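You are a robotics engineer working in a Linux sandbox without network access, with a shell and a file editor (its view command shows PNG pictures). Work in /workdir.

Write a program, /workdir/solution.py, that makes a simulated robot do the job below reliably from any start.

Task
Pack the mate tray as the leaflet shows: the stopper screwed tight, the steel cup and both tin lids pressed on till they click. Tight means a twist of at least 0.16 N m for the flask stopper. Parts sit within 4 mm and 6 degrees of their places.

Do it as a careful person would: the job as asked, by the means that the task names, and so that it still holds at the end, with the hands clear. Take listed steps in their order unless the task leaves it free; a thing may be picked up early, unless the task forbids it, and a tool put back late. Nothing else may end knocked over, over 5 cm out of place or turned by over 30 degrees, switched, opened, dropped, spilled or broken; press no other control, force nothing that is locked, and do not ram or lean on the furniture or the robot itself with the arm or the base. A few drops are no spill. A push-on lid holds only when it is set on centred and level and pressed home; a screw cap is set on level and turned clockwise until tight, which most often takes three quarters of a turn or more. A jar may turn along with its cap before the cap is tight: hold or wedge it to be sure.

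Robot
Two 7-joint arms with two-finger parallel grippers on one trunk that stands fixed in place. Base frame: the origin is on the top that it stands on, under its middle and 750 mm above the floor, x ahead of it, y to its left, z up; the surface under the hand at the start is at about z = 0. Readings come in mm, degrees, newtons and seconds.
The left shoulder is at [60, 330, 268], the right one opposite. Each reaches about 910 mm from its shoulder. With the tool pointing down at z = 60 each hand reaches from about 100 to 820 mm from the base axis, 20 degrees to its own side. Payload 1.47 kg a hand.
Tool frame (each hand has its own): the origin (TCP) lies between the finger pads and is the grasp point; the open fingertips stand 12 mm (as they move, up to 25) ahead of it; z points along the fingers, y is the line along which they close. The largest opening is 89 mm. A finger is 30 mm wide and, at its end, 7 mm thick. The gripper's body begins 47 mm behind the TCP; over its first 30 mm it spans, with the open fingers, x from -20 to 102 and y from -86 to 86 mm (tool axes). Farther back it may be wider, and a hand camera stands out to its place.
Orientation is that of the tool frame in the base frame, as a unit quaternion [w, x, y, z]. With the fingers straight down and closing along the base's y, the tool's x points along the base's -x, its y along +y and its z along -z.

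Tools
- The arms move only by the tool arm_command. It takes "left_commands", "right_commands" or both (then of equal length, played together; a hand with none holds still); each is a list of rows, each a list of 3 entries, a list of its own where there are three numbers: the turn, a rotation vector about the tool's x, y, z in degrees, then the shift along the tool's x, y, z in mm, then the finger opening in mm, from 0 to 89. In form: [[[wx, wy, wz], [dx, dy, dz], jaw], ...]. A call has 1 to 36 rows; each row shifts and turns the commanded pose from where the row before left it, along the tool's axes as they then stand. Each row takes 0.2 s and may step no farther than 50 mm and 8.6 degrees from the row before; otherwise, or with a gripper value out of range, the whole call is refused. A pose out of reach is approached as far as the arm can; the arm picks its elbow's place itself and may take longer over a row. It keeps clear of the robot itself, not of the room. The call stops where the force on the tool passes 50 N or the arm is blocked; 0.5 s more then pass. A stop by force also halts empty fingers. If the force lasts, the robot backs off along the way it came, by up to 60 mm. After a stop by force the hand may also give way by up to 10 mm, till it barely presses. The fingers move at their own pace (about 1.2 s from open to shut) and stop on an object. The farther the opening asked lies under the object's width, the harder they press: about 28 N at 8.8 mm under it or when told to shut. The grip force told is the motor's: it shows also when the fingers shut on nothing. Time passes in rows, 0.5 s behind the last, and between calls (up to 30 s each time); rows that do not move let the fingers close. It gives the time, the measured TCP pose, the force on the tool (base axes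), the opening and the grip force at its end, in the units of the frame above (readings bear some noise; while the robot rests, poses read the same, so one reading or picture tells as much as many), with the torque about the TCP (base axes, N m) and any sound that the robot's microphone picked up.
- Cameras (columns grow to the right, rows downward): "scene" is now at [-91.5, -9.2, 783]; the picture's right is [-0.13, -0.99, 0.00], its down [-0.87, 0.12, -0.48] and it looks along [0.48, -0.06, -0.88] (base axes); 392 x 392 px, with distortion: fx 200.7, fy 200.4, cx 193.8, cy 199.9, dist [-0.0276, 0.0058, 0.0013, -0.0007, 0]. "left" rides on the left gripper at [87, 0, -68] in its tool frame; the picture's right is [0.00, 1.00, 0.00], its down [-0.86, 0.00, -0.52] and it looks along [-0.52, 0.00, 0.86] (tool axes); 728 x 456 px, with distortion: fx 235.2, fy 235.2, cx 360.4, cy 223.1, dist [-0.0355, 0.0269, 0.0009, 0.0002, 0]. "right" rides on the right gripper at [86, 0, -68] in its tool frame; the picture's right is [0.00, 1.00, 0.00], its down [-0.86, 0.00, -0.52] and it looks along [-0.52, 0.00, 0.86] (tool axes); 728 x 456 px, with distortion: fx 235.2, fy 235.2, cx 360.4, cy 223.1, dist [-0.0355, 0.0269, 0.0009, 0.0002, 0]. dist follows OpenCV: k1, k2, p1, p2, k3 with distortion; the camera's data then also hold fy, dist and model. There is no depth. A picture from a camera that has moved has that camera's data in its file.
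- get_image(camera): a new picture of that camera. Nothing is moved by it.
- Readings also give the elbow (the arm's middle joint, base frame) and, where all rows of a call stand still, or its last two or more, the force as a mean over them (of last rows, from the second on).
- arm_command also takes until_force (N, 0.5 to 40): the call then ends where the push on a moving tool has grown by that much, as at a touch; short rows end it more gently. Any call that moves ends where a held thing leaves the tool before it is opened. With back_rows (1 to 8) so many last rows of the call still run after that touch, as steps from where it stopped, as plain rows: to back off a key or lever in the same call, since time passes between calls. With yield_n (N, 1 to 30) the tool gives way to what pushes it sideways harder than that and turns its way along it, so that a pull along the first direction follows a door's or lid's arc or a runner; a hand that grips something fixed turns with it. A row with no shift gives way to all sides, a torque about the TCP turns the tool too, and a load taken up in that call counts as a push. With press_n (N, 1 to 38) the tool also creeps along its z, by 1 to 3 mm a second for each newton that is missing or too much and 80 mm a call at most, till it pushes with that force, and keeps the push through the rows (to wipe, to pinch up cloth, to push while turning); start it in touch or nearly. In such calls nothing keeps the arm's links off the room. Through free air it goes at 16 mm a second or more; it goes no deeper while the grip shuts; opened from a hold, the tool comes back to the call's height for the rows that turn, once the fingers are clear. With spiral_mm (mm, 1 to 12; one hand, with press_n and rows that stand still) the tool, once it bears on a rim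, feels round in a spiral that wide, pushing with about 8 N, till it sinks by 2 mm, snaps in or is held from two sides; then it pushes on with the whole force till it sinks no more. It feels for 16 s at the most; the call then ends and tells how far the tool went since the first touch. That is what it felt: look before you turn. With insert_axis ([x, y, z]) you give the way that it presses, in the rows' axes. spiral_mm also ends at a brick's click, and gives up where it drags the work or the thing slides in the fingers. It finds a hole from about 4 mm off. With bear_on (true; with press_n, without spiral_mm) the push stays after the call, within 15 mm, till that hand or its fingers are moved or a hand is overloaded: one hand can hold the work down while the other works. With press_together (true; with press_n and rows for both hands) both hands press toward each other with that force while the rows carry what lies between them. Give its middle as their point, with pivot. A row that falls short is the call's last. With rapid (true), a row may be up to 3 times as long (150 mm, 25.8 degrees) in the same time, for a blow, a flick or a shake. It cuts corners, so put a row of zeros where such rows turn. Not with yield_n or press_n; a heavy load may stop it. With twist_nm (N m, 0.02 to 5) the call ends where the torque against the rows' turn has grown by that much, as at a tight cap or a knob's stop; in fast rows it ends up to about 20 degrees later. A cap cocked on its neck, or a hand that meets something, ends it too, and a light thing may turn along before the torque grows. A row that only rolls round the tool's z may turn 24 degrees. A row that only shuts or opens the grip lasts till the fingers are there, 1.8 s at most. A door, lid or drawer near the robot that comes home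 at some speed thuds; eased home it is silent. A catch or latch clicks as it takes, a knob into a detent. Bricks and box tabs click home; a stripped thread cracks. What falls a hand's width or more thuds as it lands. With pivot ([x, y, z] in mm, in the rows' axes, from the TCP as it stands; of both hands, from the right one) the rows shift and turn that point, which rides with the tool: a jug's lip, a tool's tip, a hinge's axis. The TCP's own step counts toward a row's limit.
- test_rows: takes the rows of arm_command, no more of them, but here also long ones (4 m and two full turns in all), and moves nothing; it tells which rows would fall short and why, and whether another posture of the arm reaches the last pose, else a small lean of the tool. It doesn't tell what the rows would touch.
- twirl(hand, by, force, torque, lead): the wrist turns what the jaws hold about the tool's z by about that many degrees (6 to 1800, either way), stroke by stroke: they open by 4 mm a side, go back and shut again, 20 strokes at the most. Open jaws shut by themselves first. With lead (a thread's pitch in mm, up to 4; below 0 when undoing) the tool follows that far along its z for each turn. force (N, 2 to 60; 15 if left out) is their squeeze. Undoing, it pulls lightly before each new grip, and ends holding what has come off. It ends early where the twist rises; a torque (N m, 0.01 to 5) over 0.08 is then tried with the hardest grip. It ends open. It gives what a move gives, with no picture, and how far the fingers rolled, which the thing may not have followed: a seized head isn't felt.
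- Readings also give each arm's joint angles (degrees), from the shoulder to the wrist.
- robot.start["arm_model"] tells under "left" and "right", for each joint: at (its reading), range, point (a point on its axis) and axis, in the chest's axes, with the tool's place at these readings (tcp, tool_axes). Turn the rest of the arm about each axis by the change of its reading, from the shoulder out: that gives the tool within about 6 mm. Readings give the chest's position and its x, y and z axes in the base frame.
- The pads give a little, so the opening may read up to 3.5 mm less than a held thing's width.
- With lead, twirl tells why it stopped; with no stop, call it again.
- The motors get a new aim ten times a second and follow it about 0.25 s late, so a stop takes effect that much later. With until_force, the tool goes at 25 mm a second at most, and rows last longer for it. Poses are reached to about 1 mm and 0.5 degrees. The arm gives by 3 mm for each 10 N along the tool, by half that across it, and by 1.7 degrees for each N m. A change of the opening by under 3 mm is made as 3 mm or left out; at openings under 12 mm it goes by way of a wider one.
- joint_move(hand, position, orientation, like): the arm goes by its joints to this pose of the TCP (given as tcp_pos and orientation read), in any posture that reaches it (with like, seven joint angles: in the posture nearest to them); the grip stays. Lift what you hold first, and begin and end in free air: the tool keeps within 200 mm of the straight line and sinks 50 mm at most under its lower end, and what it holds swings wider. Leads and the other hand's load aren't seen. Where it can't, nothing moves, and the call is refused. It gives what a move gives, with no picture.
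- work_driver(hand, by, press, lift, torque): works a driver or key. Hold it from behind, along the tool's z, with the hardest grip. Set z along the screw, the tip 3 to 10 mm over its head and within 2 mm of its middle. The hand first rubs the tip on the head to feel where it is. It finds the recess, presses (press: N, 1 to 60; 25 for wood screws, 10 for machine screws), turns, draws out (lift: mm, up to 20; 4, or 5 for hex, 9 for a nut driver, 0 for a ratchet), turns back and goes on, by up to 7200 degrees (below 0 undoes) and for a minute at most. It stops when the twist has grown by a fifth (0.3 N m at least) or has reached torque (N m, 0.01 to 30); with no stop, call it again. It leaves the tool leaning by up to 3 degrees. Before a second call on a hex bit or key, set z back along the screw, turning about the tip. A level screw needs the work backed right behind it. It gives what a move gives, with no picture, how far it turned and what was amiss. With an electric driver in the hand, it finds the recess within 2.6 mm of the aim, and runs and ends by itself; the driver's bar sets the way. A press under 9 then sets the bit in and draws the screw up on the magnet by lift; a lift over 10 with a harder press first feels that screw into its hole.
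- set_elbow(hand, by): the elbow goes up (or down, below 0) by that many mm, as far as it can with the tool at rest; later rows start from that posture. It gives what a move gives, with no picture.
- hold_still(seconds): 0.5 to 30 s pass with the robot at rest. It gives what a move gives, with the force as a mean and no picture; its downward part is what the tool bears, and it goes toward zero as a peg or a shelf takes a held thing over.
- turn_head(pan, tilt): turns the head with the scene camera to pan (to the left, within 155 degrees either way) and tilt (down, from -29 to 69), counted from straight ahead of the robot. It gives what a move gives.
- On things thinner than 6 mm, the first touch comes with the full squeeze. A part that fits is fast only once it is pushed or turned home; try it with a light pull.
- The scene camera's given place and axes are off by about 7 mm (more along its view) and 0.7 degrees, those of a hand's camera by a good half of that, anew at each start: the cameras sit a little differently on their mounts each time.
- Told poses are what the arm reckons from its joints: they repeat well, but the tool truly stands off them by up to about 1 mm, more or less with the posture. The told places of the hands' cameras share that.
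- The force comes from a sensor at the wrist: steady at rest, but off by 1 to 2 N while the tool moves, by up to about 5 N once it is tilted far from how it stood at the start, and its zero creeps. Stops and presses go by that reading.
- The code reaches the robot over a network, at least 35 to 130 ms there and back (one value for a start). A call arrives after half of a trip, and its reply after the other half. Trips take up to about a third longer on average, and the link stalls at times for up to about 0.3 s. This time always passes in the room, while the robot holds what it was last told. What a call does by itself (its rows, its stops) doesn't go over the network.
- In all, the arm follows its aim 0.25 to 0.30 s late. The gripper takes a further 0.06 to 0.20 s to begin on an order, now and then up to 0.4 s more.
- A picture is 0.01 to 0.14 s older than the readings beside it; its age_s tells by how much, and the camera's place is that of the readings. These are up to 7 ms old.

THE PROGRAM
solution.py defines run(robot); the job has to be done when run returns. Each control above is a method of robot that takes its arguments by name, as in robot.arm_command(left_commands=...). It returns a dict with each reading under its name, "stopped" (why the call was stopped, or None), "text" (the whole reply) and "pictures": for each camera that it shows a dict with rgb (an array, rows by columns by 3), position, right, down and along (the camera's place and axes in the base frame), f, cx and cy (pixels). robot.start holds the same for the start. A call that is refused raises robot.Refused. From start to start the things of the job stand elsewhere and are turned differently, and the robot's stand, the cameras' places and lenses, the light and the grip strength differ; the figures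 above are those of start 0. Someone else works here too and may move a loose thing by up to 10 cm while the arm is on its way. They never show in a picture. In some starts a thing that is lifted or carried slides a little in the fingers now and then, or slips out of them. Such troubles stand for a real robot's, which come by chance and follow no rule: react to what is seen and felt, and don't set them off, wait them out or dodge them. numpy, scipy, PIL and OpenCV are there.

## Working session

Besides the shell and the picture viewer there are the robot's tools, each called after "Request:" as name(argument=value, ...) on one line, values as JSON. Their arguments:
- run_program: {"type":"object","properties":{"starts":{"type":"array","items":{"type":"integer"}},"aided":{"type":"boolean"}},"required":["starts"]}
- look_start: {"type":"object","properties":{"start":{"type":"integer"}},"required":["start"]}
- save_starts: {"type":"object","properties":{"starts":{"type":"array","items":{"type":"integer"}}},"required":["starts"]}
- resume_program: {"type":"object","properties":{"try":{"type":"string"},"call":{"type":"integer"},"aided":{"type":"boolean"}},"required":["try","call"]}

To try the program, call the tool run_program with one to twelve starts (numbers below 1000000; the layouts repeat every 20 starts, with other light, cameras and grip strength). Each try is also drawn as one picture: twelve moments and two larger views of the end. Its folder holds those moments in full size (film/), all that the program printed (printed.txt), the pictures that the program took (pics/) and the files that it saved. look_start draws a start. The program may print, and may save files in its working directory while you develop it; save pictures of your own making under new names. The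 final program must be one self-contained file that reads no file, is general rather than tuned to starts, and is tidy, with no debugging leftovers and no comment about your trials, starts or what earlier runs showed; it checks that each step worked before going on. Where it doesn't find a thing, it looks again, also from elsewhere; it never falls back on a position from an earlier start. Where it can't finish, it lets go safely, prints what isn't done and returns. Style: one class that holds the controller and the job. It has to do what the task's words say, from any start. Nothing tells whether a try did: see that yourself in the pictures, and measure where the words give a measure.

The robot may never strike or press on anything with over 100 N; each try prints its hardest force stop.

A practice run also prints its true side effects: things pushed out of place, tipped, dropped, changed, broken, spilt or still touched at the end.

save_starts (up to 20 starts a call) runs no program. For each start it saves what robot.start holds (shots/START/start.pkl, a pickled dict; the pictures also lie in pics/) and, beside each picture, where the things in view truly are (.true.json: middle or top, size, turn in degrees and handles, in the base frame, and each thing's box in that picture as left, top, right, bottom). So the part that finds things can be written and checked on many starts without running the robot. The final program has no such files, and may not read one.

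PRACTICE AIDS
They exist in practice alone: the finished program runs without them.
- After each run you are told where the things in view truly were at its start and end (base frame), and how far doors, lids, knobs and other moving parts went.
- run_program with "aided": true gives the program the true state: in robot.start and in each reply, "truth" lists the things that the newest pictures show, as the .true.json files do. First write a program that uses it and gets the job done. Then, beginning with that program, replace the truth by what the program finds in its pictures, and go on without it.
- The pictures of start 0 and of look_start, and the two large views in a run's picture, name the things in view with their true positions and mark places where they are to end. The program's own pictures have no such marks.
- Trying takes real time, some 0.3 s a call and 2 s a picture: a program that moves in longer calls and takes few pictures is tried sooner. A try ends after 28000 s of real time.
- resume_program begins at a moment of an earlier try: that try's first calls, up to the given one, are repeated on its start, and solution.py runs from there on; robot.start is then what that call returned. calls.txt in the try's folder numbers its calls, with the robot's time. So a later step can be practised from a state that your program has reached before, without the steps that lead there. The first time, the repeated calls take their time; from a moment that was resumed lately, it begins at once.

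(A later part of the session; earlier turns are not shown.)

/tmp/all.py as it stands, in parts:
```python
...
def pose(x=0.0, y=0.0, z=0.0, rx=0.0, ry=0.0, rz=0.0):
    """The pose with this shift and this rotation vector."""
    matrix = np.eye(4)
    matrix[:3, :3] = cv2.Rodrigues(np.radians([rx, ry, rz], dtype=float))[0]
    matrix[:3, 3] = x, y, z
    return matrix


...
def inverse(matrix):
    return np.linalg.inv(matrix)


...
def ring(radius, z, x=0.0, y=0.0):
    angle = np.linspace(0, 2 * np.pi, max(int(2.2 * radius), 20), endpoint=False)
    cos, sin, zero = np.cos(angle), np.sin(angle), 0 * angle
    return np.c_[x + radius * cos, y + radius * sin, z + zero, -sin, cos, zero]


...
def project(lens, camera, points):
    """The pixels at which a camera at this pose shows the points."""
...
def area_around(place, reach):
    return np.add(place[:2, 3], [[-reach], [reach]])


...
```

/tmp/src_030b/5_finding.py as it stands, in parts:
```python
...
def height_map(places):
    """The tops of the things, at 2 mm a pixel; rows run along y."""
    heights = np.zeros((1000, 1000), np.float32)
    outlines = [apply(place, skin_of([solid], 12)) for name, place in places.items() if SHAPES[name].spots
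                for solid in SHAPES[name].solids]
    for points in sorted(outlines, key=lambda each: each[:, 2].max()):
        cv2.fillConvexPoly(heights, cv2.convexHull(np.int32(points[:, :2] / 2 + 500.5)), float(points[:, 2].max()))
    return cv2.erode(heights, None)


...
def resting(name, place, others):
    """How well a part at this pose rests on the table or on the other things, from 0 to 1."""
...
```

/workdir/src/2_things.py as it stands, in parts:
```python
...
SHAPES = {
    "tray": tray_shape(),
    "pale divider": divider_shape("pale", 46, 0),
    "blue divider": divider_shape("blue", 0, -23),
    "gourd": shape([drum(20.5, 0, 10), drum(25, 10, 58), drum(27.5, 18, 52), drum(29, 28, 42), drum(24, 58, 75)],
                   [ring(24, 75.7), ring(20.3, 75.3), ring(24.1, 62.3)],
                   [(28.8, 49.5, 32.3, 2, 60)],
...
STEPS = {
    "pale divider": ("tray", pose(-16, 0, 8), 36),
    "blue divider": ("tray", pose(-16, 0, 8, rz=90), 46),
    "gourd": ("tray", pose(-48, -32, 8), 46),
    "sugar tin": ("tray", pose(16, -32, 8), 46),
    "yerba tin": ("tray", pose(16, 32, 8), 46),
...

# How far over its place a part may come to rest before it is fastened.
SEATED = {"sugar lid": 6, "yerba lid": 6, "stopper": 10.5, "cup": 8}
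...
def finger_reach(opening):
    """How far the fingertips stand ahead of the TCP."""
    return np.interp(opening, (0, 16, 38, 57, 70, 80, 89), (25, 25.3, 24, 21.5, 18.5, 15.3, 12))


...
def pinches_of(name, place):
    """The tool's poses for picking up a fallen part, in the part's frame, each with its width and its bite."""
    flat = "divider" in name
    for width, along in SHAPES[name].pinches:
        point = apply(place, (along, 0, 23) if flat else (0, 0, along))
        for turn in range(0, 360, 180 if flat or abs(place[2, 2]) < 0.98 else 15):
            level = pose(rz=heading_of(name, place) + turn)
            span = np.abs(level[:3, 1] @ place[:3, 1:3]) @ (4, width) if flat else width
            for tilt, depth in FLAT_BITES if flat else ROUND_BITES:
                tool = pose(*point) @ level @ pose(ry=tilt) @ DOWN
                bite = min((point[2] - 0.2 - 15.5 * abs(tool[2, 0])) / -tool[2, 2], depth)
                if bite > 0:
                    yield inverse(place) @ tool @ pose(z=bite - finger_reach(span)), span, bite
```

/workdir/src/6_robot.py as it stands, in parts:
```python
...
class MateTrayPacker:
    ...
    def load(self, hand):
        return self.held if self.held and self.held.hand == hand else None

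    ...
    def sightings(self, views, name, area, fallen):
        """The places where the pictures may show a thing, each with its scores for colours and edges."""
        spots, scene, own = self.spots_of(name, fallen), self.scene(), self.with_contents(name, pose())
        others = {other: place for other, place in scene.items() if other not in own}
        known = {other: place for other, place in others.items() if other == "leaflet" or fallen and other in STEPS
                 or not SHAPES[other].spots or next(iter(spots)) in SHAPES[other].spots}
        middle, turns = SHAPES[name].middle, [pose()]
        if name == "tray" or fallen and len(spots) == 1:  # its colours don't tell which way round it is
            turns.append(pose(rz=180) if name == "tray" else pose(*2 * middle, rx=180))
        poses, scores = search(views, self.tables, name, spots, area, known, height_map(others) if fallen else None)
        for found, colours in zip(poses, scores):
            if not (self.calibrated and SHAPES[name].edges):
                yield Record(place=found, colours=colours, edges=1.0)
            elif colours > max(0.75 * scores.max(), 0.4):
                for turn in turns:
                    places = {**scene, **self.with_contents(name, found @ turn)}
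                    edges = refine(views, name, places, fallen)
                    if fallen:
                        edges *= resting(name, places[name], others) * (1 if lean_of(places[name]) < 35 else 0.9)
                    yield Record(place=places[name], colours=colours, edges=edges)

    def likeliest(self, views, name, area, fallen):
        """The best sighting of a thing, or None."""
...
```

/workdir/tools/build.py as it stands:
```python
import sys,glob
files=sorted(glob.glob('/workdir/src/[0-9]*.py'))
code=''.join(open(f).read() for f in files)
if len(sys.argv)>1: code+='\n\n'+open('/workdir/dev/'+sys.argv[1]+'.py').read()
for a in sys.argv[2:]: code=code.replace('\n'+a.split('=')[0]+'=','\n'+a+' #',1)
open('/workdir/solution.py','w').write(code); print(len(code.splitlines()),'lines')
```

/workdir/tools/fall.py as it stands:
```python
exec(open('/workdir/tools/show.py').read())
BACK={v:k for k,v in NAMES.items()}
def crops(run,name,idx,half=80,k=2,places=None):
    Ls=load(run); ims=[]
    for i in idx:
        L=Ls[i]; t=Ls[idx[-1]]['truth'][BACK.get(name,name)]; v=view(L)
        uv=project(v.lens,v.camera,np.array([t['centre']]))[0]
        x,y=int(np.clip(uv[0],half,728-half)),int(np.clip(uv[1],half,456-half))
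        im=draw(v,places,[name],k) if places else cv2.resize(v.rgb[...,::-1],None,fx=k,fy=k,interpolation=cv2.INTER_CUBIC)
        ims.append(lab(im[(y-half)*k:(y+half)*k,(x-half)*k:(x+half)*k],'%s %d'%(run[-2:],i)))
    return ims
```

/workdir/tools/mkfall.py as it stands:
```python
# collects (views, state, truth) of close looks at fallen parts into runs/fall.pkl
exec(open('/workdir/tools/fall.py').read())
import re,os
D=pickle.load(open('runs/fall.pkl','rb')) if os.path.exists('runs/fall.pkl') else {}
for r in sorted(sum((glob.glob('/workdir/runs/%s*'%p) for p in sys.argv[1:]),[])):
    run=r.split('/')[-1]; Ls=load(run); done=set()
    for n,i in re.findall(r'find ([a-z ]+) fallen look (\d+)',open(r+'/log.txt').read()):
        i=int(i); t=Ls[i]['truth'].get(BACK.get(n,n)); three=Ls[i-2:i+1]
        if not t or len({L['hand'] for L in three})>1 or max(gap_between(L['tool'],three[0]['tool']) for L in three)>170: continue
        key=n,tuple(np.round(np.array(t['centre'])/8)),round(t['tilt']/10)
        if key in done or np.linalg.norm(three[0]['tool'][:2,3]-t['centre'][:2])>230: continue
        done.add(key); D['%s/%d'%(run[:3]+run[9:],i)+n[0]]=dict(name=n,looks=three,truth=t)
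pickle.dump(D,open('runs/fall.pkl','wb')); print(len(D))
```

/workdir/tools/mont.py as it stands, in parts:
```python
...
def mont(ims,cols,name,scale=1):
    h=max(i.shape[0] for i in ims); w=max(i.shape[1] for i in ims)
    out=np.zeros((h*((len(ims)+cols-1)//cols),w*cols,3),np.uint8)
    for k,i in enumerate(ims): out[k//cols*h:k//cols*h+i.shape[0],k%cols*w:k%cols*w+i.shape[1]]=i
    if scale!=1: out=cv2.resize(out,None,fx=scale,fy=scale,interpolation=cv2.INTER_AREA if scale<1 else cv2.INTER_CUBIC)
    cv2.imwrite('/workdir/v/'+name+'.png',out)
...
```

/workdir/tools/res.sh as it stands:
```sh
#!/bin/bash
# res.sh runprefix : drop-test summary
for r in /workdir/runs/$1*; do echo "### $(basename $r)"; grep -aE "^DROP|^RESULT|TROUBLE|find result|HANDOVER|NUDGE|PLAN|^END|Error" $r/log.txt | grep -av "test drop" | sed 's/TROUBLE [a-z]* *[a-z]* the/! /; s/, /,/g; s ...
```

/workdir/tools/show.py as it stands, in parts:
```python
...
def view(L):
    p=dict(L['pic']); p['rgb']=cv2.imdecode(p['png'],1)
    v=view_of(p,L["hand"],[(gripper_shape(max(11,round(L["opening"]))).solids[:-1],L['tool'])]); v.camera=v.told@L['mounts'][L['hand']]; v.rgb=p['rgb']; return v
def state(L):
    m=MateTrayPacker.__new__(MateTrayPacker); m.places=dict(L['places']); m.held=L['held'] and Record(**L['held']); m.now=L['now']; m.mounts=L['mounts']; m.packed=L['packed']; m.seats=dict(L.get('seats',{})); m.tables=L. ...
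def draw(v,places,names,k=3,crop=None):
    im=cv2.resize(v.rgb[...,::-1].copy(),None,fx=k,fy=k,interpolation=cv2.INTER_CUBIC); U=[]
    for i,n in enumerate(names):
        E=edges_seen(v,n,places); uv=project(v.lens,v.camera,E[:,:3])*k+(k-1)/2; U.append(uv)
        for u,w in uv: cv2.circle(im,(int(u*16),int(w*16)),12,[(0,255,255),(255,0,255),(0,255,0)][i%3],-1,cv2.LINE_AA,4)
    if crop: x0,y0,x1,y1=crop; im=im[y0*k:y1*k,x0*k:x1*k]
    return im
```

Request:
resume_program(try="runs/030_start80", call=81, aided=true)

```text
start 80: the program ran to its end; ended at 450 s after 133 calls; force stops 0; side effects: none; picture: runs/037_start80/film.png
truly, at the start (base frame, mm): mate tray middle [220.0, -62.0, 22.0], turned -94.0 degrees; pale divider middle [168.0, 141.0, 29.0], turned -84.0 degrees; blue divider middle [208.0, 145.0, 29.0], turned -84.0 degrees; small gourd middle [236.0, 299.0, 38.0], turned 117.0 degrees; small yerba tin middle [471.0, -152.0, 44.0], turned 26.0 degrees; small sugar tin middle [408.0, -496.0, 44.0], turned -64.0 degrees; small flask middle [417.0, 255.0, 76.0], turned 68.0 degrees; steel straw middle [360.0, -200.0, 86.0], turned -95.0 degrees; straw brush middle [356.0, -254.0, 70.0], turned -95.0 degrees; yerba tin lid middle [467.0, -324.0, 14.0], turned -89.0 degrees; sugar tin lid middle [247.0, -249.0, 14.0], turned -30.0 degrees; flask stopper middle [388.0, 130.0, 14.0], turned 39.0 degrees; steel cup middle [443.0, 5.0, 18.0], turned -22.0 degrees; drilled block middle [358.0, -227.0, 20.0], turned -95.0 degrees; divider stand middle [188.0, 143.0, 9.0], turned -84.0 degrees; leaflet middle [639.0, -50.0, 133.0], turned -90.0 degrees
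truly, at the end (base frame, mm): mate tray middle [220.0, -62.0, 22.0], turned -94.0 degrees; pale divider middle [221.0, -46.0, 31.0], turned -94.0 degrees; blue divider middle [216.0, 152.0, 29.0], turned -88.0 degrees; small gourd middle [236.0, 299.0, 38.0], turned 117.0 degrees; small yerba tin middle [471.0, -152.0, 44.0], turned 26.0 degrees; small sugar tin middle [408.0, -496.0, 44.0], turned -64.0 degrees; small flask middle [417.0, 255.0, 76.0], turned 68.0 degrees; steel straw middle [360.0, -200.0, 86.0], turned -95.0 degrees; straw brush middle [356.0, -254.0, 70.0], turned -95.0 degrees; yerba tin lid middle [467.0, -324.0, 14.0], turned -89.0 degrees; sugar tin lid middle [247.0, -249.0, 14.0], turned -30.0 degrees; flask stopper middle [388.0, 130.0, 14.0], turned 39.0 degrees; steel cup middle [443.0, 5.0, 18.0], turned -22.0 degrees
pale divider True
Not packed: blue divider, gourd, sugar tin, yerba tin, sugar lid, yerba lid, flask, stopper, cup, brush, straw.
```

```bash
cd /workdir && bash tools/res.sh 037; grep -aE "SHIFT|short by|SLIDE" runs/037*/log.txt | cut -c1-150 | head -30
```

```text
### 037_start80
f pale divider True ([-0.2,0.2,-0.7],'tilt 70/68')
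NUDGE left [195.  53.  41.] [189. 112.  41.]
f pale divider True ([-0.4,-0.5,-0.5],'tilt 68/68')
PLAN pale divider right cost 26.1 lean 0 grip 68 [158. 190.  17.]
!  fingers didn't get the pale divider
f pale divider True ([-0.4,0.1,1.3],0)
PLAN pale divider right cost 6.1 lean 15 grip 15 [175. 189.   7.]
RESULT pale divider True
END packed 1 cpu 48 MB 222
  SHIFT pale divider [186.0, 140.0, 26.0] -84.0 -> [180.0, 193.0, 26.0] -85.0 tilt 68
  SHIFT blue divider [209.0, 145.0, 29.0] -84.0 -> [207.0, 156.0, 29.0] -85.0 tilt 8
  SHIFT stand [187.0, 143.0, 9.0] -84.0 -> [185.0, 154.0, 9.0] -85.0 tilt 0
  SHIFT pale divider [180.0, 193.0, 26.0] -85.0 -> [169.0, 196.0, 37.0] -81.0 tilt 43
  SHIFT pale divider [169.0, 196.0, 37.0] -81.0 -> [176.0, 197.0, 40.0] -84.0 tilt 16
  SHIFT blue divider [204.0, 156.0, 29.0] -82.0 -> [216.0, 152.0, 29.0] -88.0 tilt 1
  SHIFT stand [182.0, 152.0, 9.0] -82.0 -> [196.0, 152.0, 9.0] -88.0 tilt 0
  SHIFT pale divider [176.0, 197.0, 40.0] -84.0 -> [175.0, 189.0, 29.0] -88.0 tilt 1
  short by 1.1 pale divider True [0.01, 0.1, 0.04]
```

```bash
cd /workdir && python - <<'EOF'
p='src/2_things.py'; s=open(p).read()
s=s.replace('''    for width, along in SHAPES[name].pinches:
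        point =''','''    sag = 23 * abs(place[2, 2]) - 0.5 if flat else 0  # how far a divider's lower edge lies under its middle
    for width, along in SHAPES[name].pinches:
        point =''')
s=s.replace('''                if bite > 0:
                    yield inverse(place) @ tool @ pose(z=bite - finger_reach(span)), span, bite''','''                if bite > max(sag, 0):
                    yield inverse(place) @ tool @ pose(z=bite - finger_reach(span)), span, bite - sag''')
open(p,'w').write(s)
EOF
python tools/build.py aided "ONLY=['pale divider','blue divider','gourd','brush','straw']" "DROPS={'pale divider':'any','blue divider':'any','gourd':'any','brush':'any','straw':'any'}" SEED=1; sed -n '/def drop/,/test drop/p' dev/aided.py | wc -l
```

```text
1977 lines
13
```

Request:
run_program(starts=[84,85,86,87], aided=true)

```text
start 84: the program ran to its end; ended at 1302 s after 649 calls; force stops 0; side effects: mate bombilla is still touched; picture: runs/038_start84/film.png
truly, at the start (base frame, mm): mate tray middle [331.0, 52.0, 22.0], turned -94.0 degrees; pale divider middle [359.0, 298.0, 29.0], turned -65.0 degrees; blue divider middle [395.0, 314.0, 29.0], turned -65.0 degrees; small gourd middle [484.0, 207.0, 38.0], turned 12.0 degrees; small yerba tin middle [246.0, -125.0, 44.0], turned -77.0 degrees; small sugar tin middle [488.0, 51.0, 44.0], turned -58.0 degrees; small flask middle [177.0, 274.0, 76.0], turned -79.0 degrees; steel straw middle [418.0, -97.0, 86.0], turned -53.0 degrees; straw brush middle [451.0, -139.0, 70.0], turned -53.0 degrees; yerba tin lid middle [149.0, -23.0, 14.0], turned 104.0 degrees; sugar tin lid middle [162.0, -139.0, 14.0], turned -100.0 degrees; flask stopper middle [259.0, 286.0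, 14.0], turned -170.0 degrees; steel cup middle [180.0, 144.0, 18.0], turned 52.0 degrees; leaflet middle [639.0, 50.0, 133.0], turned -90.0 degrees; drilled block middle [435.0, -118.0, 20.0], turned -53.0 degrees; divider stand middle [377.0, 306.0, 9.0], turned -65.0 degrees
truly, at the end (base frame, mm): mate tray middle [331.0, 52.0, 22.0], turned -94.0 degrees; pale divider middle [333.0, 68.0, 31.0], turned 85.0 degrees; blue divider middle [332.0, 68.0, 31.0], turned -4.0 degrees; small gourd middle [304.0, 101.0, 46.0], turned -86.0 degrees; small yerba tin middle [246.0, -125.0, 44.0], turned -77.0 degrees; small sugar tin middle [488.0, 51.0, 44.0], turned -58.0 degrees; small flask middle [177.0, 274.0, 76.0], turned -79.0 degrees; steel straw middle [416.0, -93.0, 120.0], turned -95.0 degrees; straw brush middle [357.0, -23.0, 72.0], turned -177.0 degrees; yerba tin lid middle [149.0, -23.0, 14.0], turned 104.0 degrees; sugar tin lid middle [162.0, -139.0, 14.0], turned -100.0 degrees; flask stopper middle [259.0, 286.0, 14.0], turned -170.0 degrees; steel cup middle [180.0, 144.0, 18.0], turned 52.0 degrees; drilled block middle [435.0, -118.0, 20.0], turned -53.0 degrees; leaflet middle [639.0, 50.0, 133.0], turned -90.0 degrees; divider stand middle [383.0, 309.0, 9.0], turned -65.0 degrees
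pale divider True
blue divider True
gourd True
brush True
straw False
Not packed: sugar tin, yerba tin, sugar lid, yerba lid, flask, stopper, cup, straw.

start 85: the program ran to its end; ended at 1565 s after 766 calls; force stops 0; side effects: none; picture: runs/038_start85/film.png
truly, at the start (base frame, mm): mate tray middle [286.0, -5.0, 22.0], turned -83.0 degrees; pale divider middle [120.0, 212.0, 29.0], turned -105.0 degrees; blue divider middle [159.0, 202.0, 29.0], turned -105.0 degrees; small gourd middle [304.0, 353.0, 38.0], turned 44.0 degrees; small yerba tin middle [437.0, 12.0, 44.0], turned -117.0 degrees; small sugar tin middle [279.0, -379.0, 44.0], turned -166.0 degrees; small flask middle [318.0, 214.0, 76.0], turned -76.0 degrees; steel straw middle [420.0, -184.0, 86.0], turned -113.0 degrees; straw brush middle [400.0, -234.0, 70.0], turned -113.0 degrees; yerba tin lid middle [146.0, -214.0, 14.0], turned -141.0 degrees; sugar tin lid middle [259.0, -201.0, 14.0], turned 108.0 degrees; flask stopper middle [410.0, 285.0, 14.0], turned 103.0 degrees; steel cup middle [418.0, 187.0, 18.0], turned 40.0 degrees; leaflet middle [589.0, 0.0, 133.0], turned -90.0 degrees; drilled block middle [410.0, -209.0, 20.0], turned -113.0 degrees; divider stand middle [139.0, 207.0, 9.0], turned -105.0 degrees
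truly, at the end (base frame, mm): mate tray middle [286.0, -4.0, 22.0], turned -83.0 degrees; pale divider middle [78.0, 195.0, 5.0], turned -104.0 degrees; blue divider middle [50.0, 172.0, 11.0], turned -144.0 degrees; small gourd middle [248.0, 39.0, 46.0], turned -22.0 degrees; small yerba tin middle [437.0, 12.0, 44.0], turned -117.0 degrees; small sugar tin middle [279.0, -379.0, 44.0], turned -166.0 degrees; small flask middle [318.0, 214.0, 76.0], turned -76.0 degrees; steel straw middle [265.0, -82.0, 88.0], turned 69.0 degrees; straw brush middle [327.0, -73.0, 72.0], turned 55.0 degrees; yerba tin lid middle [146.0, -214.0, 14.0], turned -141.0 degrees; sugar tin lid middle [253.0, -218.0, 14.0], turned 120.0 degrees; steel cup middle [418.0, 187.0, 18.0], turned 40.0 degrees
pale divider False
blue divider False
gourd True
brush True
straw True
Not packed: pale divider, blue divider, sugar tin, yerba tin, sugar lid, yerba lid, flask, stopper, cup.

start 86: the program ran to its end; ended at 2647 s after 1248 calls; force stops 0; side effects: none; picture: runs/038_start86/film.png
truly, at the start (base frame, mm): mate tray middle [317.0, -234.0, 22.0], turned -96.0 degrees; pale divider middle [88.0, 35.0, 29.0], turned -103.0 degrees; blue divider middle [128.0, 26.0, 29.0], turned -103.0 degrees; small gourd middle [388.0, 159.0, 38.0], turned 50.0 degrees; small yerba tin middle [461.0, -503.0, 44.0], turned -93.0 degrees; small sugar tin middle [261.0, -388.0, 44.0], turned 90.0 degrees; small flask middle [260.0, -83.0, 76.0], turned -150.0 degrees; steel straw middle [405.0, -376.0, 86.0], turned -72.0 degrees; straw brush middle [423.0, -428.0, 70.0], turned -72.0 degrees; yerba tin lid middle [323.0, -556.0, 14.0], turned 146.0 degrees;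 sugar tin lid middle [210.0, -486.0, 14.0], turned -172.0 degrees; flask stopper middle [162.0, -182.0, 14.0], turned -128.0 degrees; steel cup middle [350.0, 33.0, 18.0], turned 58.0 degrees; leaflet middle [583.0, -137.0, 133.0], turned -91.0 degrees; drilled block middle [414.0, -402.0, 20.0], turned -72.0 degrees; cracker box middle [605.0, 330.0, 53.0], turned -83.0 degrees
truly, at the end (base frame, mm): mate tray middle [317.0, -234.0, 22.0], turned -96.0 degrees; pale divider middle [319.0, -218.0, 31.0], turned 84.0 degrees; blue divider middle [318.0, -218.0, 31.0], turned 174.0 degrees; small gourd middle [299.0, 236.0, 38.0], turned 54.0 degrees; small yerba tin middle [463.0, -504.0, 44.0], turned -94.0 degrees; small sugar tin middle [261.0, -388.0, 44.0], turned 90.0 degrees; small flask middle [260.0, -83.0, 76.0], turned -150.0 degrees; steel straw middle [278.0, -304.0, 88.0], turned 43.0 degrees; straw brush middle [340.0, -310.0, 72.0], turned -83.0 degrees; yerba tin lid middle [323.0, -556.0, 14.0], turned 146.0 degrees; sugar tin lid middle [210.0, -486.0, 14.0], turned -172.0 degrees; flask stopper middle [162.0, -182.0, 14.0], turned -128.0 degrees; steel cup middle [444.0, 1.0, 18.0], turned 54.0 degrees
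pale divider True
blue divider True
gourd False
brush True
straw True
Not packed: gourd, sugar tin, yerba tin, sugar lid, yerba lid, flask, stopper, cup.

start 87: the program ran to its end; ended at 1438 s after 628 calls; force stops 0; side effects: none; picture: runs/038_start87/film.png
truly, at the start (base frame, mm): mate tray middle [246.0, -171.0, 22.0], turned 29.0 degrees; pale divider middle [290.0, 51.0, 29.0], turned -84.0 degrees; blue divider middle [330.0, 56.0, 29.0], turned -84.0 degrees; small gourd middle [310.0, 210.0, 38.0], turned -136.0 degrees; small yerba tin middle [373.0, -550.0, 44.0], turned -89.0 degrees; small sugar tin middle [359.0, -464.0, 44.0], turned 151.0 degrees; small flask middle [534.0, 157.0, 76.0], turned -94.0 degrees; steel straw middle [497.0, -385.0, 86.0], turned -93.0 degrees; straw brush middle [495.0, -439.0, 70.0], turned -93.0 degrees; yerba tin lid middle [211.0, -356.0, 14.0], turned 119.0 degrees; sugar tin lid middle [118.0, -465.0, 14.0], turned -145.0 degrees; flask stopper middle [459.0, -105.0, 14.0], turned 124.0 degrees; steel cup middle [422.0, -306.0, 18.0], turned -174.0 degrees; divider stand middle [310.0, 54.0, 9.0], turned -84.0 degrees; leaflet middle [643.0, -153.0, 133.0], turned -92.0 degrees; cracker box middle [655.0, 330.0, 53.0], turned -83.0 degrees
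truly, at the end (base frame, mm): mate tray middle [246.0, -171.0, 22.0], turned 29.0 degrees; pale divider middle [232.0, -179.0, 31.0], turned 29.0 degrees; blue divider middle [232.0, -179.0, 31.0], turned -61.0 degrees; small gourd middle [79.0, 226.0, 29.0], turned -65.0 degrees; small yerba tin middle [373.0, -550.0, 44.0], turned -89.0 degrees; small sugar tin middle [359.0, -464.0, 44.0], turned 151.0 degrees; small flask middle [534.0, 157.0, 76.0], turned -94.0 degrees; steel straw middle [531.0, -277.0, 7.0], turned -8.0 degrees; straw brush middle [296.0, -108.0, 72.0], turned -80.0 degrees; yerba tin lid middle [211.0, -356.0, 14.0], turned 119.0 degrees; sugar tin lid middle [118.0, -465.0, 14.0], turned -145.0 degrees; flask stopper middle [459.0, -105.0, 14.0], turned 124.0 degrees; steel cup middle [422.0, -306.0, 18.0], turned -174.0 degrees
pale divider True
blue divider True
gourd False
brush True
straw False
Not packed: gourd, sugar tin, yerba tin, sugar lid, yerba lid, flask, stopper, cup, straw.
```

```bash
cd /workdir; W=100 bash tools/res.sh 038 | grep -av "lean [0-9]* grip [0-9] \|lean 1[0-9] grip 1[0-9] \|lean 2[0-9] grip 2[0-9] "
```

```text
### 038_start84
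DROP pale divider carry
f pale divider True ([0.2,-0.2,0.3],'tilt 95/96')
PLAN pale divider left cost 1.7 lean 0 grip 95 [366. 243.  17.]
HANDOVER cost 3.0 [343.3,24.9,328.0,38.0,60.9,-34.0]
RESULT pale divider True
DROP blue divider carry
f blue divider True ([-0.3,0.4,-0.0],'tilt 92/90')
PLAN blue divider left cost 7.1 lean 0 grip 92 [431. 196.   3.]
HANDOVER cost 10.5 [346.5,19.7,310.8,41.6,57.0,-24.4]
RESULT blue divider True
DROP gourd lift
f gourd True ([-0.1,0.2,0.4],'tilt 179/180')
PLAN gourd left cost 1.0 lean 0 grip 179 [368. 196.  76.]
HANDOVER cost 1.9 [379.7,50.9,319.8,76.1,56.8,-56.6]
RESULT gourd True
DROP brush lift
f brush True ([0.9,-0.2,-0.3],'tilt 89/90')
PLAN brush right cost 2.3 lean 0 grip 89 [ 536. -160.    5.]
HANDOVER cost 2.4 [380.0,-47.1,258.0,-3.6,65.7,161.3]
RESULT brush True
DROP straw lift
f straw False False
f straw True ([295.6,365.3,154.8],'tilt 91/90')
NUDGE left [619. 131. 181.] [620. 191. 181.]
!  left hand fell short: stopped in row 12 (left hand): the force on the tool changed by as much as 
f straw False False
f straw False False
f straw True ([2.9,-0.2,-1.5],'tilt 89/90')
PLAN straw left cost 1.8 lean 0 grip 89 [390. -75.   4.]
HANDOVER cost 2.7 [380.0,58.2,246.5,29.2,-43.2,105.4]
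!  right hand fell short: None
!  right hand fell short: stopped in row 29 (right hand): the force on the tool changed by as much a
!  right hand fell short: stopped in row 30 (right hand): the force on the tool changed by as much a
!  right hand fell short: stopped in row 30 (right hand): the force on the tool changed by as much a
RESULT straw False
!  right hand fell short: stopped in row 30 (right hand): the force on the tool changed by as much a
END packed 4 cpu 247 MB 346
### 038_start85
DROP pale divider carry
f pale divider True ([0.2,0.1,0.6],'tilt 98/98')
TROUBLE pale divider neither hand can get hold of the pale divider
TROUBLE pale divider neither hand can get hold of the pale divider
TROUBLE pale divider neither hand can get hold of the pale divider
TROUBLE pale divider neither hand can get hold of the pale divider
TROUBLE pale divider neither hand can get hold of the pale divider
RESULT pale divider False
DROP blue divider carry
f blue divider True ([-0.2,-0.1,0.2],'tilt 101/101')
NUDGE right [166. 239.  44.] [118. 203.  44.]
f blue divider True ([-0.4,0.0,0.5],'tilt 99/97')
TROUBLE blue divider neither hand can get hold of the blue divider
TROUBLE blue divider neither hand can get hold of the blue divider
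TROUBLE blue divider neither hand can get hold of the blue divider
TROUBLE blue divider neither hand can get hold of the blue divider
TROUBLE blue divider neither hand can get hold of the blue divider
RESULT blue divider False
DROP gourd carry
f gourd True ([49.3,40.4,96.3],'tilt 87/84')
!  gourd isn't where it was expected
f gourd False False
f gourd False False
f gourd False False
f gourd False False
f gourd False False
!  gourd is nowhere to be seen
f gourd True ([0.6,-0.9,-0.6],'tilt 82/84')
PLAN gourd left cost 3.0 lean 15 grip 97 [497. 471.  23.]
HANDOVER cost 3.5 [380.0,38.1,280.1,33.9,-43.9,97.7]
RESULT gourd True
DROP brush carry
f brush True ([-0.9,0.3,-1.5],'tilt 90/90')
PLAN brush right cost 3.0 lean 0 grip 90 [ 383. -166.    5.]
HANDOVER cost 3.1 [380.0,-47.2,258.3,-0.2,68.5,166.2]
RESULT brush True
DROP straw carry
f straw True ([-2.2,-3.7,2.4],'tilt 89/90')
PLAN straw left cost 1.3 lean 0 grip 89 [ 352. -169.    7.]
HANDOVER cost 1.5 [329.3,44.8,290.7,74.1,2.9,67.9]
RESULT straw True
END packed 3 cpu 341 MB 627
### 038_start86
DROP pale divider carry
f pale divider True ([0.7,-1.1,-0.1],'tilt 90/90')
PLAN pale divider left cost 5.3 lean 0 grip 90 [210. -22.   2.]
HANDOVER cost 6.4 [405.7,19.4,285.9,45.2,-0.4,0.3]
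RESULT pale divider True
DROP blue divider carry
f blue divider True ([0.9,-1.0,-0.9],-1)
RESULT blue divider True
DROP gourd lift
f gourd False False
f cup True ([0.7,-0.8,0.0],0)
f gourd False False
f gourd False False
f gourd False False
f gourd False False
!  gourd is nowhere to be seen
f gourd False False
f gourd False False
f gourd False False
f gourd False False
f gourd False False
!  gourd is nowhere to be seen
f gourd False False
f gourd True ([288.0,132.3,-0.5],'tilt 0/180')
TROUBLE gourd neither hand can get hold of the gourd
TROUBLE gourd neither hand can get hold of the gourd
TROUBLE gourd neither hand can get hold of the gourd
RESULT gourd False
DROP brush lift
f brush True ([0.9,-0.4,-0.8],'tilt 90/90')
PLAN brush right cost 6.4 lean 15 grip 75 [ 322. -384.    6.]
f brush True ([0.9,-0.6,-1.2],'tilt 87/90')
PLAN brush left cost 1.8 lean 0 grip 87 [270.  43.   2.]
HANDOVER cost 1.9 [380.0,45.7,256.4,30.6,39.6,-98.8]
RESULT brush True
DROP straw lift
f straw False False
f straw False False
f straw False False
f straw False False
f straw True ([191.9,553.2,273.6],'tilt 82/90')
!  straw isn't where it was expected
f straw False False
f straw False False
f straw False False
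f straw False False
f straw False False
!  straw is nowhere to be seen
f straw False False
f straw False False
f straw False False
f straw True ([1.2,0.2,-1.8],'tilt 90/90')
PLAN straw right cost 7.0 lean 15 grip 105 [ 487. -428.    7.]
HANDOVER cost 9.2 [380.0,-40.7,275.2,-0.3,79.7,161.0]
RESULT straw True
END packed 4 cpu 663 MB 632
### 038_start87
DROP pale divider carry
f pale divider True ([0.2,0.6,0.9],'tilt 103/103')
NUDGE right [316. -31.  36.] [261.  -7.  36.]
f pale divider True ([0.1,0.5,0.2],'tilt 94/93')
PLAN pale divider right cost 2.4 lean 0 grip 94 [256.   3.   7.]
HANDOVER cost 4.9 [400.2,-21.1,288.0,-46.8,-1.1,-1.8]
RESULT pale divider True
DROP blue divider carry
f blue divider True ([0.2,1.0,-0.9],'tilt 113/113')
NUDGE left [ 377. -105.   26.] [334. -64.  26.]
f blue divider True ([0.9,0.2,0.2],'tilt 92/90')
PLAN blue divider right cost 3.0 lean 0 grip 92 [287.  -5.   3.]
HANDOVER cost 6.4 [341.2,-19.9,319.9,-73.3,-55.0,-128.5]
!  left arm was stopped: stopped (left hand): the held thing left the tool
f blue divider True ([-0.4,1.0,-0.1],'tilt 25/24')
PLAN blue divider left cost 9.2 lean 1 grip 25 [ 242. -111.   35.]
RESULT blue divider True
DROP gourd carry
f gourd True ([0.6,1.1,1.4],'tilt 91/90')
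TROUBLE gourd neither hand can get hold of the gourd
TROUBLE gourd neither hand can get hold of the gourd
TROUBLE gourd neither hand can get hold of the gourd
TROUBLE gourd neither hand can get hold of the gourd
TROUBLE gourd neither hand can get hold of the gourd
RESULT gourd False
DROP brush carry
f brush True ([1.5,0.0,-0.7],'tilt 90/90')
PLAN brush right cost 5.1 lean 0 grip 90 [ 533. -416.    6.]
HANDOVER cost 5.2 [380.0,-47.8,258.9,-4.3,-66.3,-159.9]
RESULT brush True
DROP straw carry
f straw True ([1.6,-0.4,1.8],'tilt 87/90')
TROUBLE straw neither hand can get hold of the straw
TROUBLE straw neither hand can get hold of the straw
TROUBLE straw neither hand can get hold of the straw
TROUBLE straw neither hand can get hold of the straw
TROUBLE straw neither hand can get hold of the straw
RESULT straw False
END packed 3 cpu 416 MB 315
```

```bash
cd /workdir && python tools/mkfall.py 038 && python - <<'EOF'
exec(open('/workdir/tools/fall.py').read())
D=pickle.load(open('runs/fall.pkl','rb'))
for k,d in D.items():
    if k[:3]=='038': print(k,d['name'],d['truth']['centre'],d['truth']['tilt'])
EOF
grep -aE "^==|find (gourd|straw) fallen|SHIFT" runs/038_start86/log.txt | cut -c1-130 | sed -n '1,60p' | grep -aE "==|SHIFT|look" | head -24; cat tools/mont.py | head -20
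```

```text
46
03884/22p pale divider [347.0, 257.0, 15.0] 96
03884/43b blue divider [416.0, 213.0, 2.0] 90
03884/61g gourd [368.0, 196.0, 38.0] 180
03884/76b brush [515.0, -220.0, 7.0] 90
03884/91s straw [333.0, -133.0, 7.0] 90
03885/22p pale divider [78.0, 195.0, 5.0] 98
03885/46b blue divider [91.0, 193.0, 16.0] 101
03885/52b blue divider [50.0, 172.0, 11.0] 97
03885/73g gourd [532.0, 462.0, 29.0] 84
03885/134b brush [323.0, -147.0, 7.0] 90
03885/149s straw [275.0, -175.0, 6.0] 90
03886/21p pale divider [187.0, -16.0, 2.0] 90
03886/43b blue divider [252.0, -7.0, 23.0] 0
03886/59g gourd [299.0, 236.0, 38.0] 180
03886/161b brush [281.0, -433.0, 7.0] 90
03886/171b brush [333.0, 51.0, 6.0] 90
03886/186s straw [434.0, -489.0, 7.0] 90
03887/22p pale divider [278.0, -6.0, 16.0] 103
03887/28p pale divider [234.0, 11.0, 5.0] 93
03887/51b blue divider [308.0, -51.0, 11.0] 113
03887/57b blue divider [272.0, -23.0, 2.0] 90
03887/69b blue divider [234.0, -117.0, 56.0] 24
03887/90g gourd [79.0, 226.0, 29.0] 90
03887/108b brush [591.0, -440.0, 7.0] 90
03887/123s straw [531.0, -277.0, 7.0] 90
== pale divider 100.1
== blue divider 324.9
  SHIFT cup [350.0, 33.0, 18.0] 58.0 -> [444.0, 1.0, 18.0] 54.0 tilt 0
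== gourd 456.8
  find gourd fallen look 59 [('0.59 0.02', ([247.6, 23.9, 88.1], 'tilt 77/180')), ('0.61 0.20', ([-6.9, 8.0, 1.3], 'tilt 119/180')
  find gourd fallen look 62 [('0.73 0.10', ([308.2, 84.9, 90.6], 'tilt 83/180')), ('0.73 0.11', ([310.1, 77.0, 85.3], 'tilt 83/180
  find gourd fallen look 62 [('0.73 0.08', ([304.9, 107.7, 99.7], 'tilt 82/180')), ('0.73 0.05', ([302.1, 82.5, 89.6], 'tilt 103/1
  find gourd fallen look 65 []
  find gourd fallen look 73 [('0.76 0.08', ([309.1, 84.1, 85.5], 'tilt 83/180')), ('0.77 0.01', ([298.0, 106.0, 102.4], 'tilt 95/1
  find gourd fallen look 76 [('0.83 0.06', ([305.1, 110.1, 96.4], 'tilt 82/180')), ('0.82 0.07', ([310.9, 76.3, 85.1], 'tilt 86/18
  find gourd fallen look 84 [('0.82 0.05', ([309.7, 82.0, 82.9], 'tilt 83/180')), ('0.81 0.02', ([304.1, 91.5, 92.7], 'tilt 97/180
  find gourd fallen look 87 [('0.85 0.06', ([308.1, 89.1, 87.8], 'tilt 83/180')), ('0.85 0.07', ([310.7, 71.6, 85.9], 'tilt 83/180
  find gourd fallen look 95 [('0.83 0.08', ([311.7, 71.7, 78.6], 'tilt 83/180')), ('0.83 0.06', ([309.2, 85.8, 83.6], 'tilt 83/180
  find gourd fallen look 98 [('0.83 0.05', ([308.4, 86.5, 88.2], 'tilt 84/180')), ('0.83 0.03', ([315.6, 63.2, 97.2], 'tilt 95/180
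  find gourd fallen look 101 [('0.63 0.17', ([-6.5, 7.3, 3.6], 'tilt 116/180')), ('0.59 0.10', ([1.8, 3.9, -11.9], 'tilt 86/180'))
  find gourd fallen look 104 [('0.63 0.11', ([5.9, -3.6, 9.4], 'tilt 130/180')), ('0.63 0.02', ([-4.4, 4.9, 7.2], 'tilt 115/180'))
  find gourd fallen look 104 [('0.63 0.16', ([-7.5, 7.7, 2.5], 'tilt 123/180')), ('0.60 0.18', ([-5.0, -1.1, -1.5], 'tilt 114/180'
  find gourd fallen look 107 [('0.72 0.12', ([304.7, 127.0, 88.9], 'tilt 86/180')), ('0.72 0.11', ([306.3, 117.1, 87.9], 'tilt 85/
  find gourd fallen look 115 [('0.76 0.09', ([306.9, 111.6, 89.0], 'tilt 85/180')), ('0.75 0.01', ([305.5, 110.4, 105.8], 'tilt 85
  find gourd fallen look 118 [('0.83 0.05', ([307.7, 96.6, 99.7], 'tilt 85/180')), ('0.82 0.08', ([307.0, 116.0, 81.5], 'tilt 85/1
  find gourd fallen look 126 [('0.82 0.01', ([309.4, 81.2, 103.1], 'tilt 85/180')), ('0.81 0.06', ([308.0, 104.1, 85.7], 'tilt 85/
  find gourd fallen look 129 [('0.86 0.06', ([309.3, 83.3, 98.0], 'tilt 85/180')), ('0.84 0.08', ([306.4, 109.1, 97.3], 'tilt 85/1
  find gourd fallen look 137 [('0.83 0.04', ([307.9, 93.0, 101.4], 'tilt 85/180')), ('0.82 0.03', ([301.1, 85.5, 100.4], 'tilt 98/
  find gourd fallen look 140 [('0.84 0.02', ([323.4, 93.6, 91.6], 'tilt 96/180')), ('0.84 0.05', ([310.0, 81.0, 92.8], 'tilt 85/18
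import cv2,numpy as np
def mont(ims,cols,name,scale=1):
    h=max(i.shape[0] for i in ims); w=max(i.shape[1] for i in ims)
    out=np.zeros((h*((len(ims)+cols-1)//cols),w*cols,3),np.uint8)
    for k,i in enumerate(ims): out[k//cols*h:k//cols*h+i.shape[0],k%cols*w:k%cols*w+i.shape[1]]=i
    if scale!=1: out=cv2.resize(out,None,fx=scale,fy=scale,interpolation=cv2.INTER_AREA if scale<1 else cv2.INTER_CUBIC)
    cv2.imwrite('/workdir/v/'+name+'.png',out)
def lab(im,t):
    im=np.ascontiguousarray(im); cv2.putText(im,str(t),(4,16),0,.55,(0,255,255),1,cv2.LINE_AA); return im
```

```bash
cd /workdir && cat > tools/c.py <<'EOF'
exec(open('/workdir/tools/fall.py').read())
D=pickle.load(open('runs/fall.pkl','rb')); ims=[]
half=int(sys.argv[1])
for key in sys.argv[2:]:
    d=D[[k for k in D if key in k][0]]
    for L in d['looks']:
        v=view(L); uv=project(v.lens,v.camera,np.array([d['truth']['centre']]))[0]
        x,y=int(np.clip(uv[0],half,728-half)),int(np.clip(uv[1],half,456-half))
        ims.append(lab(cv2.resize(v.rgb[y-half:y+half,x-half:x+half,::-1],(240,240),interpolation=cv2.INTER_CUBIC),key))
mont(ims,6 if len(ims)>3 else 3,'c')
EOF
python tools/c.py 70 03886/59 03884/61 03884/91 03886/186 03885/73 03887/123
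```

```text
(no output)
```

View /workdir/v/c.png

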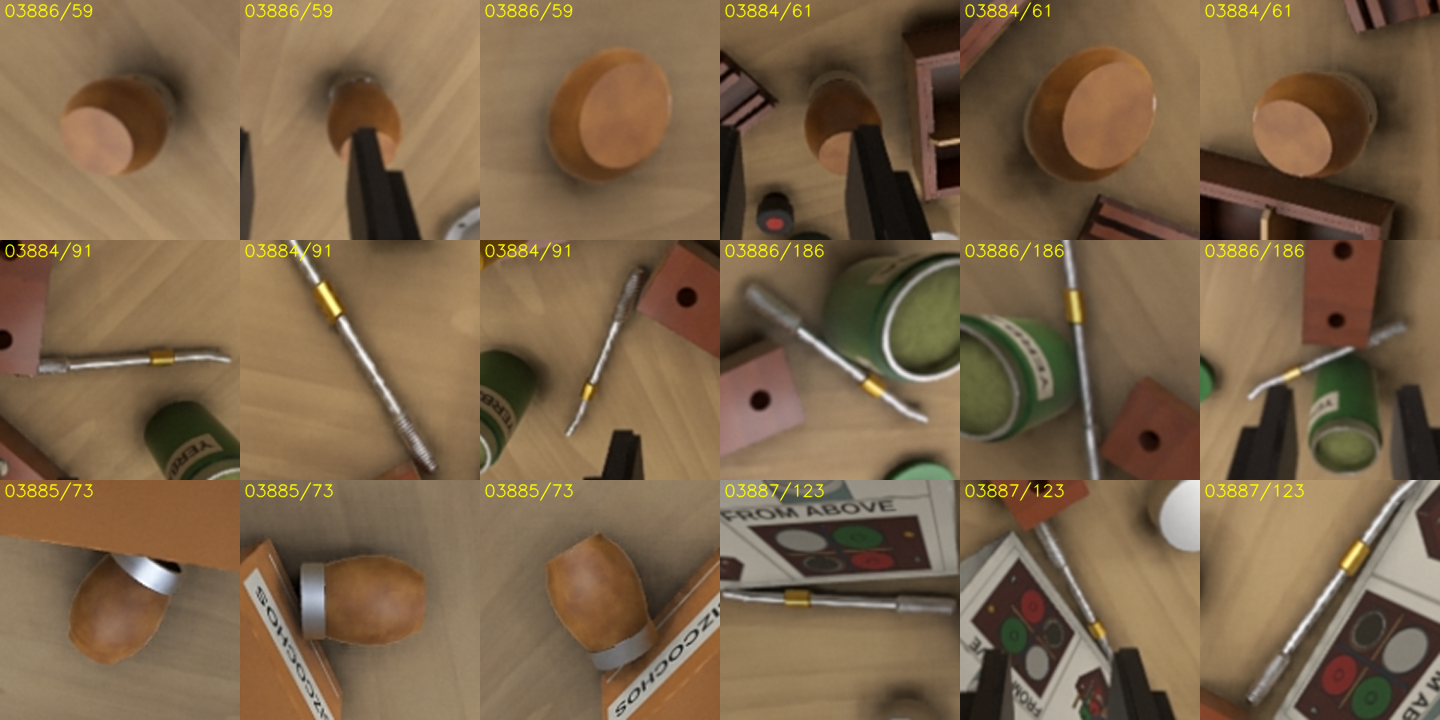

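```bash
cd /workdir && cat tools/t_fall.py && python - <<'EOF'
p='src/2_things.py'; s=open(p).read()
s=s.replace("[ring(24, 75.7), ring(20.3, 75.3), ring(24.1, 62.3)]","[ring(24, 75.7), ring(20.3, 75.3), ring(24.1, 62.3), ring(20.3, 0)]")
s=s.replace('''# How far over its place''','''# What no part comes to lie on.
BACKDROP = "leaflet", "carton"

# How far over its place''')
open(p,'w').write(s)
p='src/6_robot.py'; s=open(p).read()
s=s.replace('''if other == "leaflet" or fallen and other in STEPS''','''if other in BACKDROP or fallen and other in STEPS''')
s=s.replace('''        middle, turns = SHAPES[name].middle, [pose()]
''','''        supports = {other: place for other, place in others.items() if SHAPES[other].edges}
        middle, turns = SHAPES[name].middle, [pose()]
''')
s=s.replace("height_map(others) if fallen","height_map(supports) if fallen").replace("resting(name, places[name], others)","resting(name, places[name], supports)")
open(p,'w').write(s)
p='src/5_finding.py'; s=open(p).read()
s=s.replace('''for name, place in places.items() if SHAPES[name].spots
                for solid in SHAPES[name].solids]''','''for name, place in places.items() for solid in SHAPES[name].solids]''')
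open(p,'w').write(s)
EOF
bash tools/par.sh tools/t_fall.py gourd straw | cut -c1-260
```

```text
exec(open('/workdir/tools/fall.py').read())
D=pickle.load(open('runs/fall.pkl','rb')); part=int(sys.argv[1]); pat=sys.argv[2:]; ok=n=0
class T(MateTrayPacker):
    def sightings(s,*a):
        r=list(super().sightings(*a)); s.log+=r; return r
for k,(key,d) in enumerate(D.items()):
    if part>=0 and k%2!=part or pat and not any(p in key or p in d['name'] for p in pat): continue
    name,t=d['name'],d['truth']; L=d['looks'][-1]; m=state(L); m.__class__=T; m.log=[]; m.held=None; m.places.pop(name,None); m.seats.pop(name,None); V=[view(x) for x in d['looks']]; t0=time.time()
    b=m.likeliest(V,name,area_around(d['looks'][0]['tool'],230),True); r=bool(b) and b.edges>.3
    if r: m.places[name]=b.place
    mid=SHAPES[name].middle
    err=lambda P:(np.linalg.norm(apply(P,mid)-t['centre']),abs(lean_of(P)-t['tilt']))
    good=lambda P:err(P)[0]<4.5 and err(P)[1]<8
    c=sorted(m.log,key=lambda e:-e.colours*e.edges); g=r and good(m.places[name]); ok+=g; n+=1
    f=lambda e:'c%.2f e%.2f d%.0f t%.0f'%(e.colours,e.edges,*err(e.place))
    bad=[e for e in c if not good(e.place)]; gd=[e for e in c if good(e.place)]
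    if not g or pat or gd and bad and bad[0].colours*bad[0].edges>.8*gd[0].colours*gd[0].edges: print('ok ' if g else 'BAD' if r else 'NONE',key,name,'z%d tilt %d'%(t['centre'][2],t['tilt']),'%.0fs'%(time.time()-t0),'| true:',f(gd[0]) if gd else '-','| false:',f(bad[0]) if bad else '-',flush=True)
print(ok,'of',n)
NONE 03886/59g gourd z38 tilt 180 3s | true: - | false: c0.62 e0.23 d3 t19
0 of 1
ok  02970/140s straw z7 tilt 90 1s | true: c0.79 e0.42 d3 t0 | false: -
NONE 03884/61g gourd z38 tilt 180 3s | true: - | false: c0.56 e0.26 d7 t17
ok  03884/91s straw z7 tilt 90 1s | true: c0.79 e0.34 d2 t1 | false: c0.64 e0.01 d46 t3
ok  03885/73g gourd z29 tilt 84 2s | true: c0.61 e0.58 d1 t1 | false: c0.59 e0.28 d14 t23
BAD 03885/149s straw z6 tilt 90 1s | true: c0.52 e0.09 d4 t7 | false: c0.67 e0.36 d9 t1
ok  03886/186s straw z7 tilt 90 1s | true: c0.70 e0.32 d4 t0 | false: c0.57 e0.25 d445 t20
ok  03887/90g gourd z29 tilt 90 2s | true: c0.71 e0.62 d2 t1 | false: c0.71 e0.23 d14 t74
BAD 03887/123s straw z7 tilt 90 1s | true: - | false: c0.76 e0.43 d34 t4
5 of 8
```

```bash
cd /workdir && cat > tools/o.py <<'EOF'
# overlay of the best sighting (or given pose) on the case's views
exec(open('/workdir/tools/fall.py').read())
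D=pickle.load(open('runs/fall.pkl','rb')); ims=[]
half=int(sys.argv[1]); S=int(sys.argv[2])
for arg in sys.argv[3:]:
    key,idx=arg.split(':'); d=D[[k for k in D if key in k][0]]; name,t=d['name'],d['truth']
    m=state(d['looks'][-1]); m.held=None; m.places.pop(name,None); m.seats.pop(name,None); V=[view(x) for x in d['looks']]
    if t['tilt']>178: P=pose(*t['centre'],rx=180)@pose(*-SHAPES[name].middle)
    else: P=m.likeliest(V,name,area_around(d['looks'][0]['tool'],230),True).place
    for i in idx:
        v=V[int(i)]; uv=project(v.lens,v.camera,np.array([t['centre']]))[0]; k=5
        x,y=int(np.clip(uv[0],half,728-half)),int(np.clip(uv[1],half,456-half))
        im=draw(v,{**m.places,name:P},[name],k)
        ims.append(lab(cv2.resize(im[(y-half)*k:(y+half)*k,(x-half)*k:(x+half)*k],(S,S),interpolation=cv2.INTER_AREA),key))
mont(ims,3,'c')
EOF
python tools/o.py 62 440 03886/59:02 03884/61:1 03884/91:1 03885/149:1 03887/123:2
```

```text
(no output)
```

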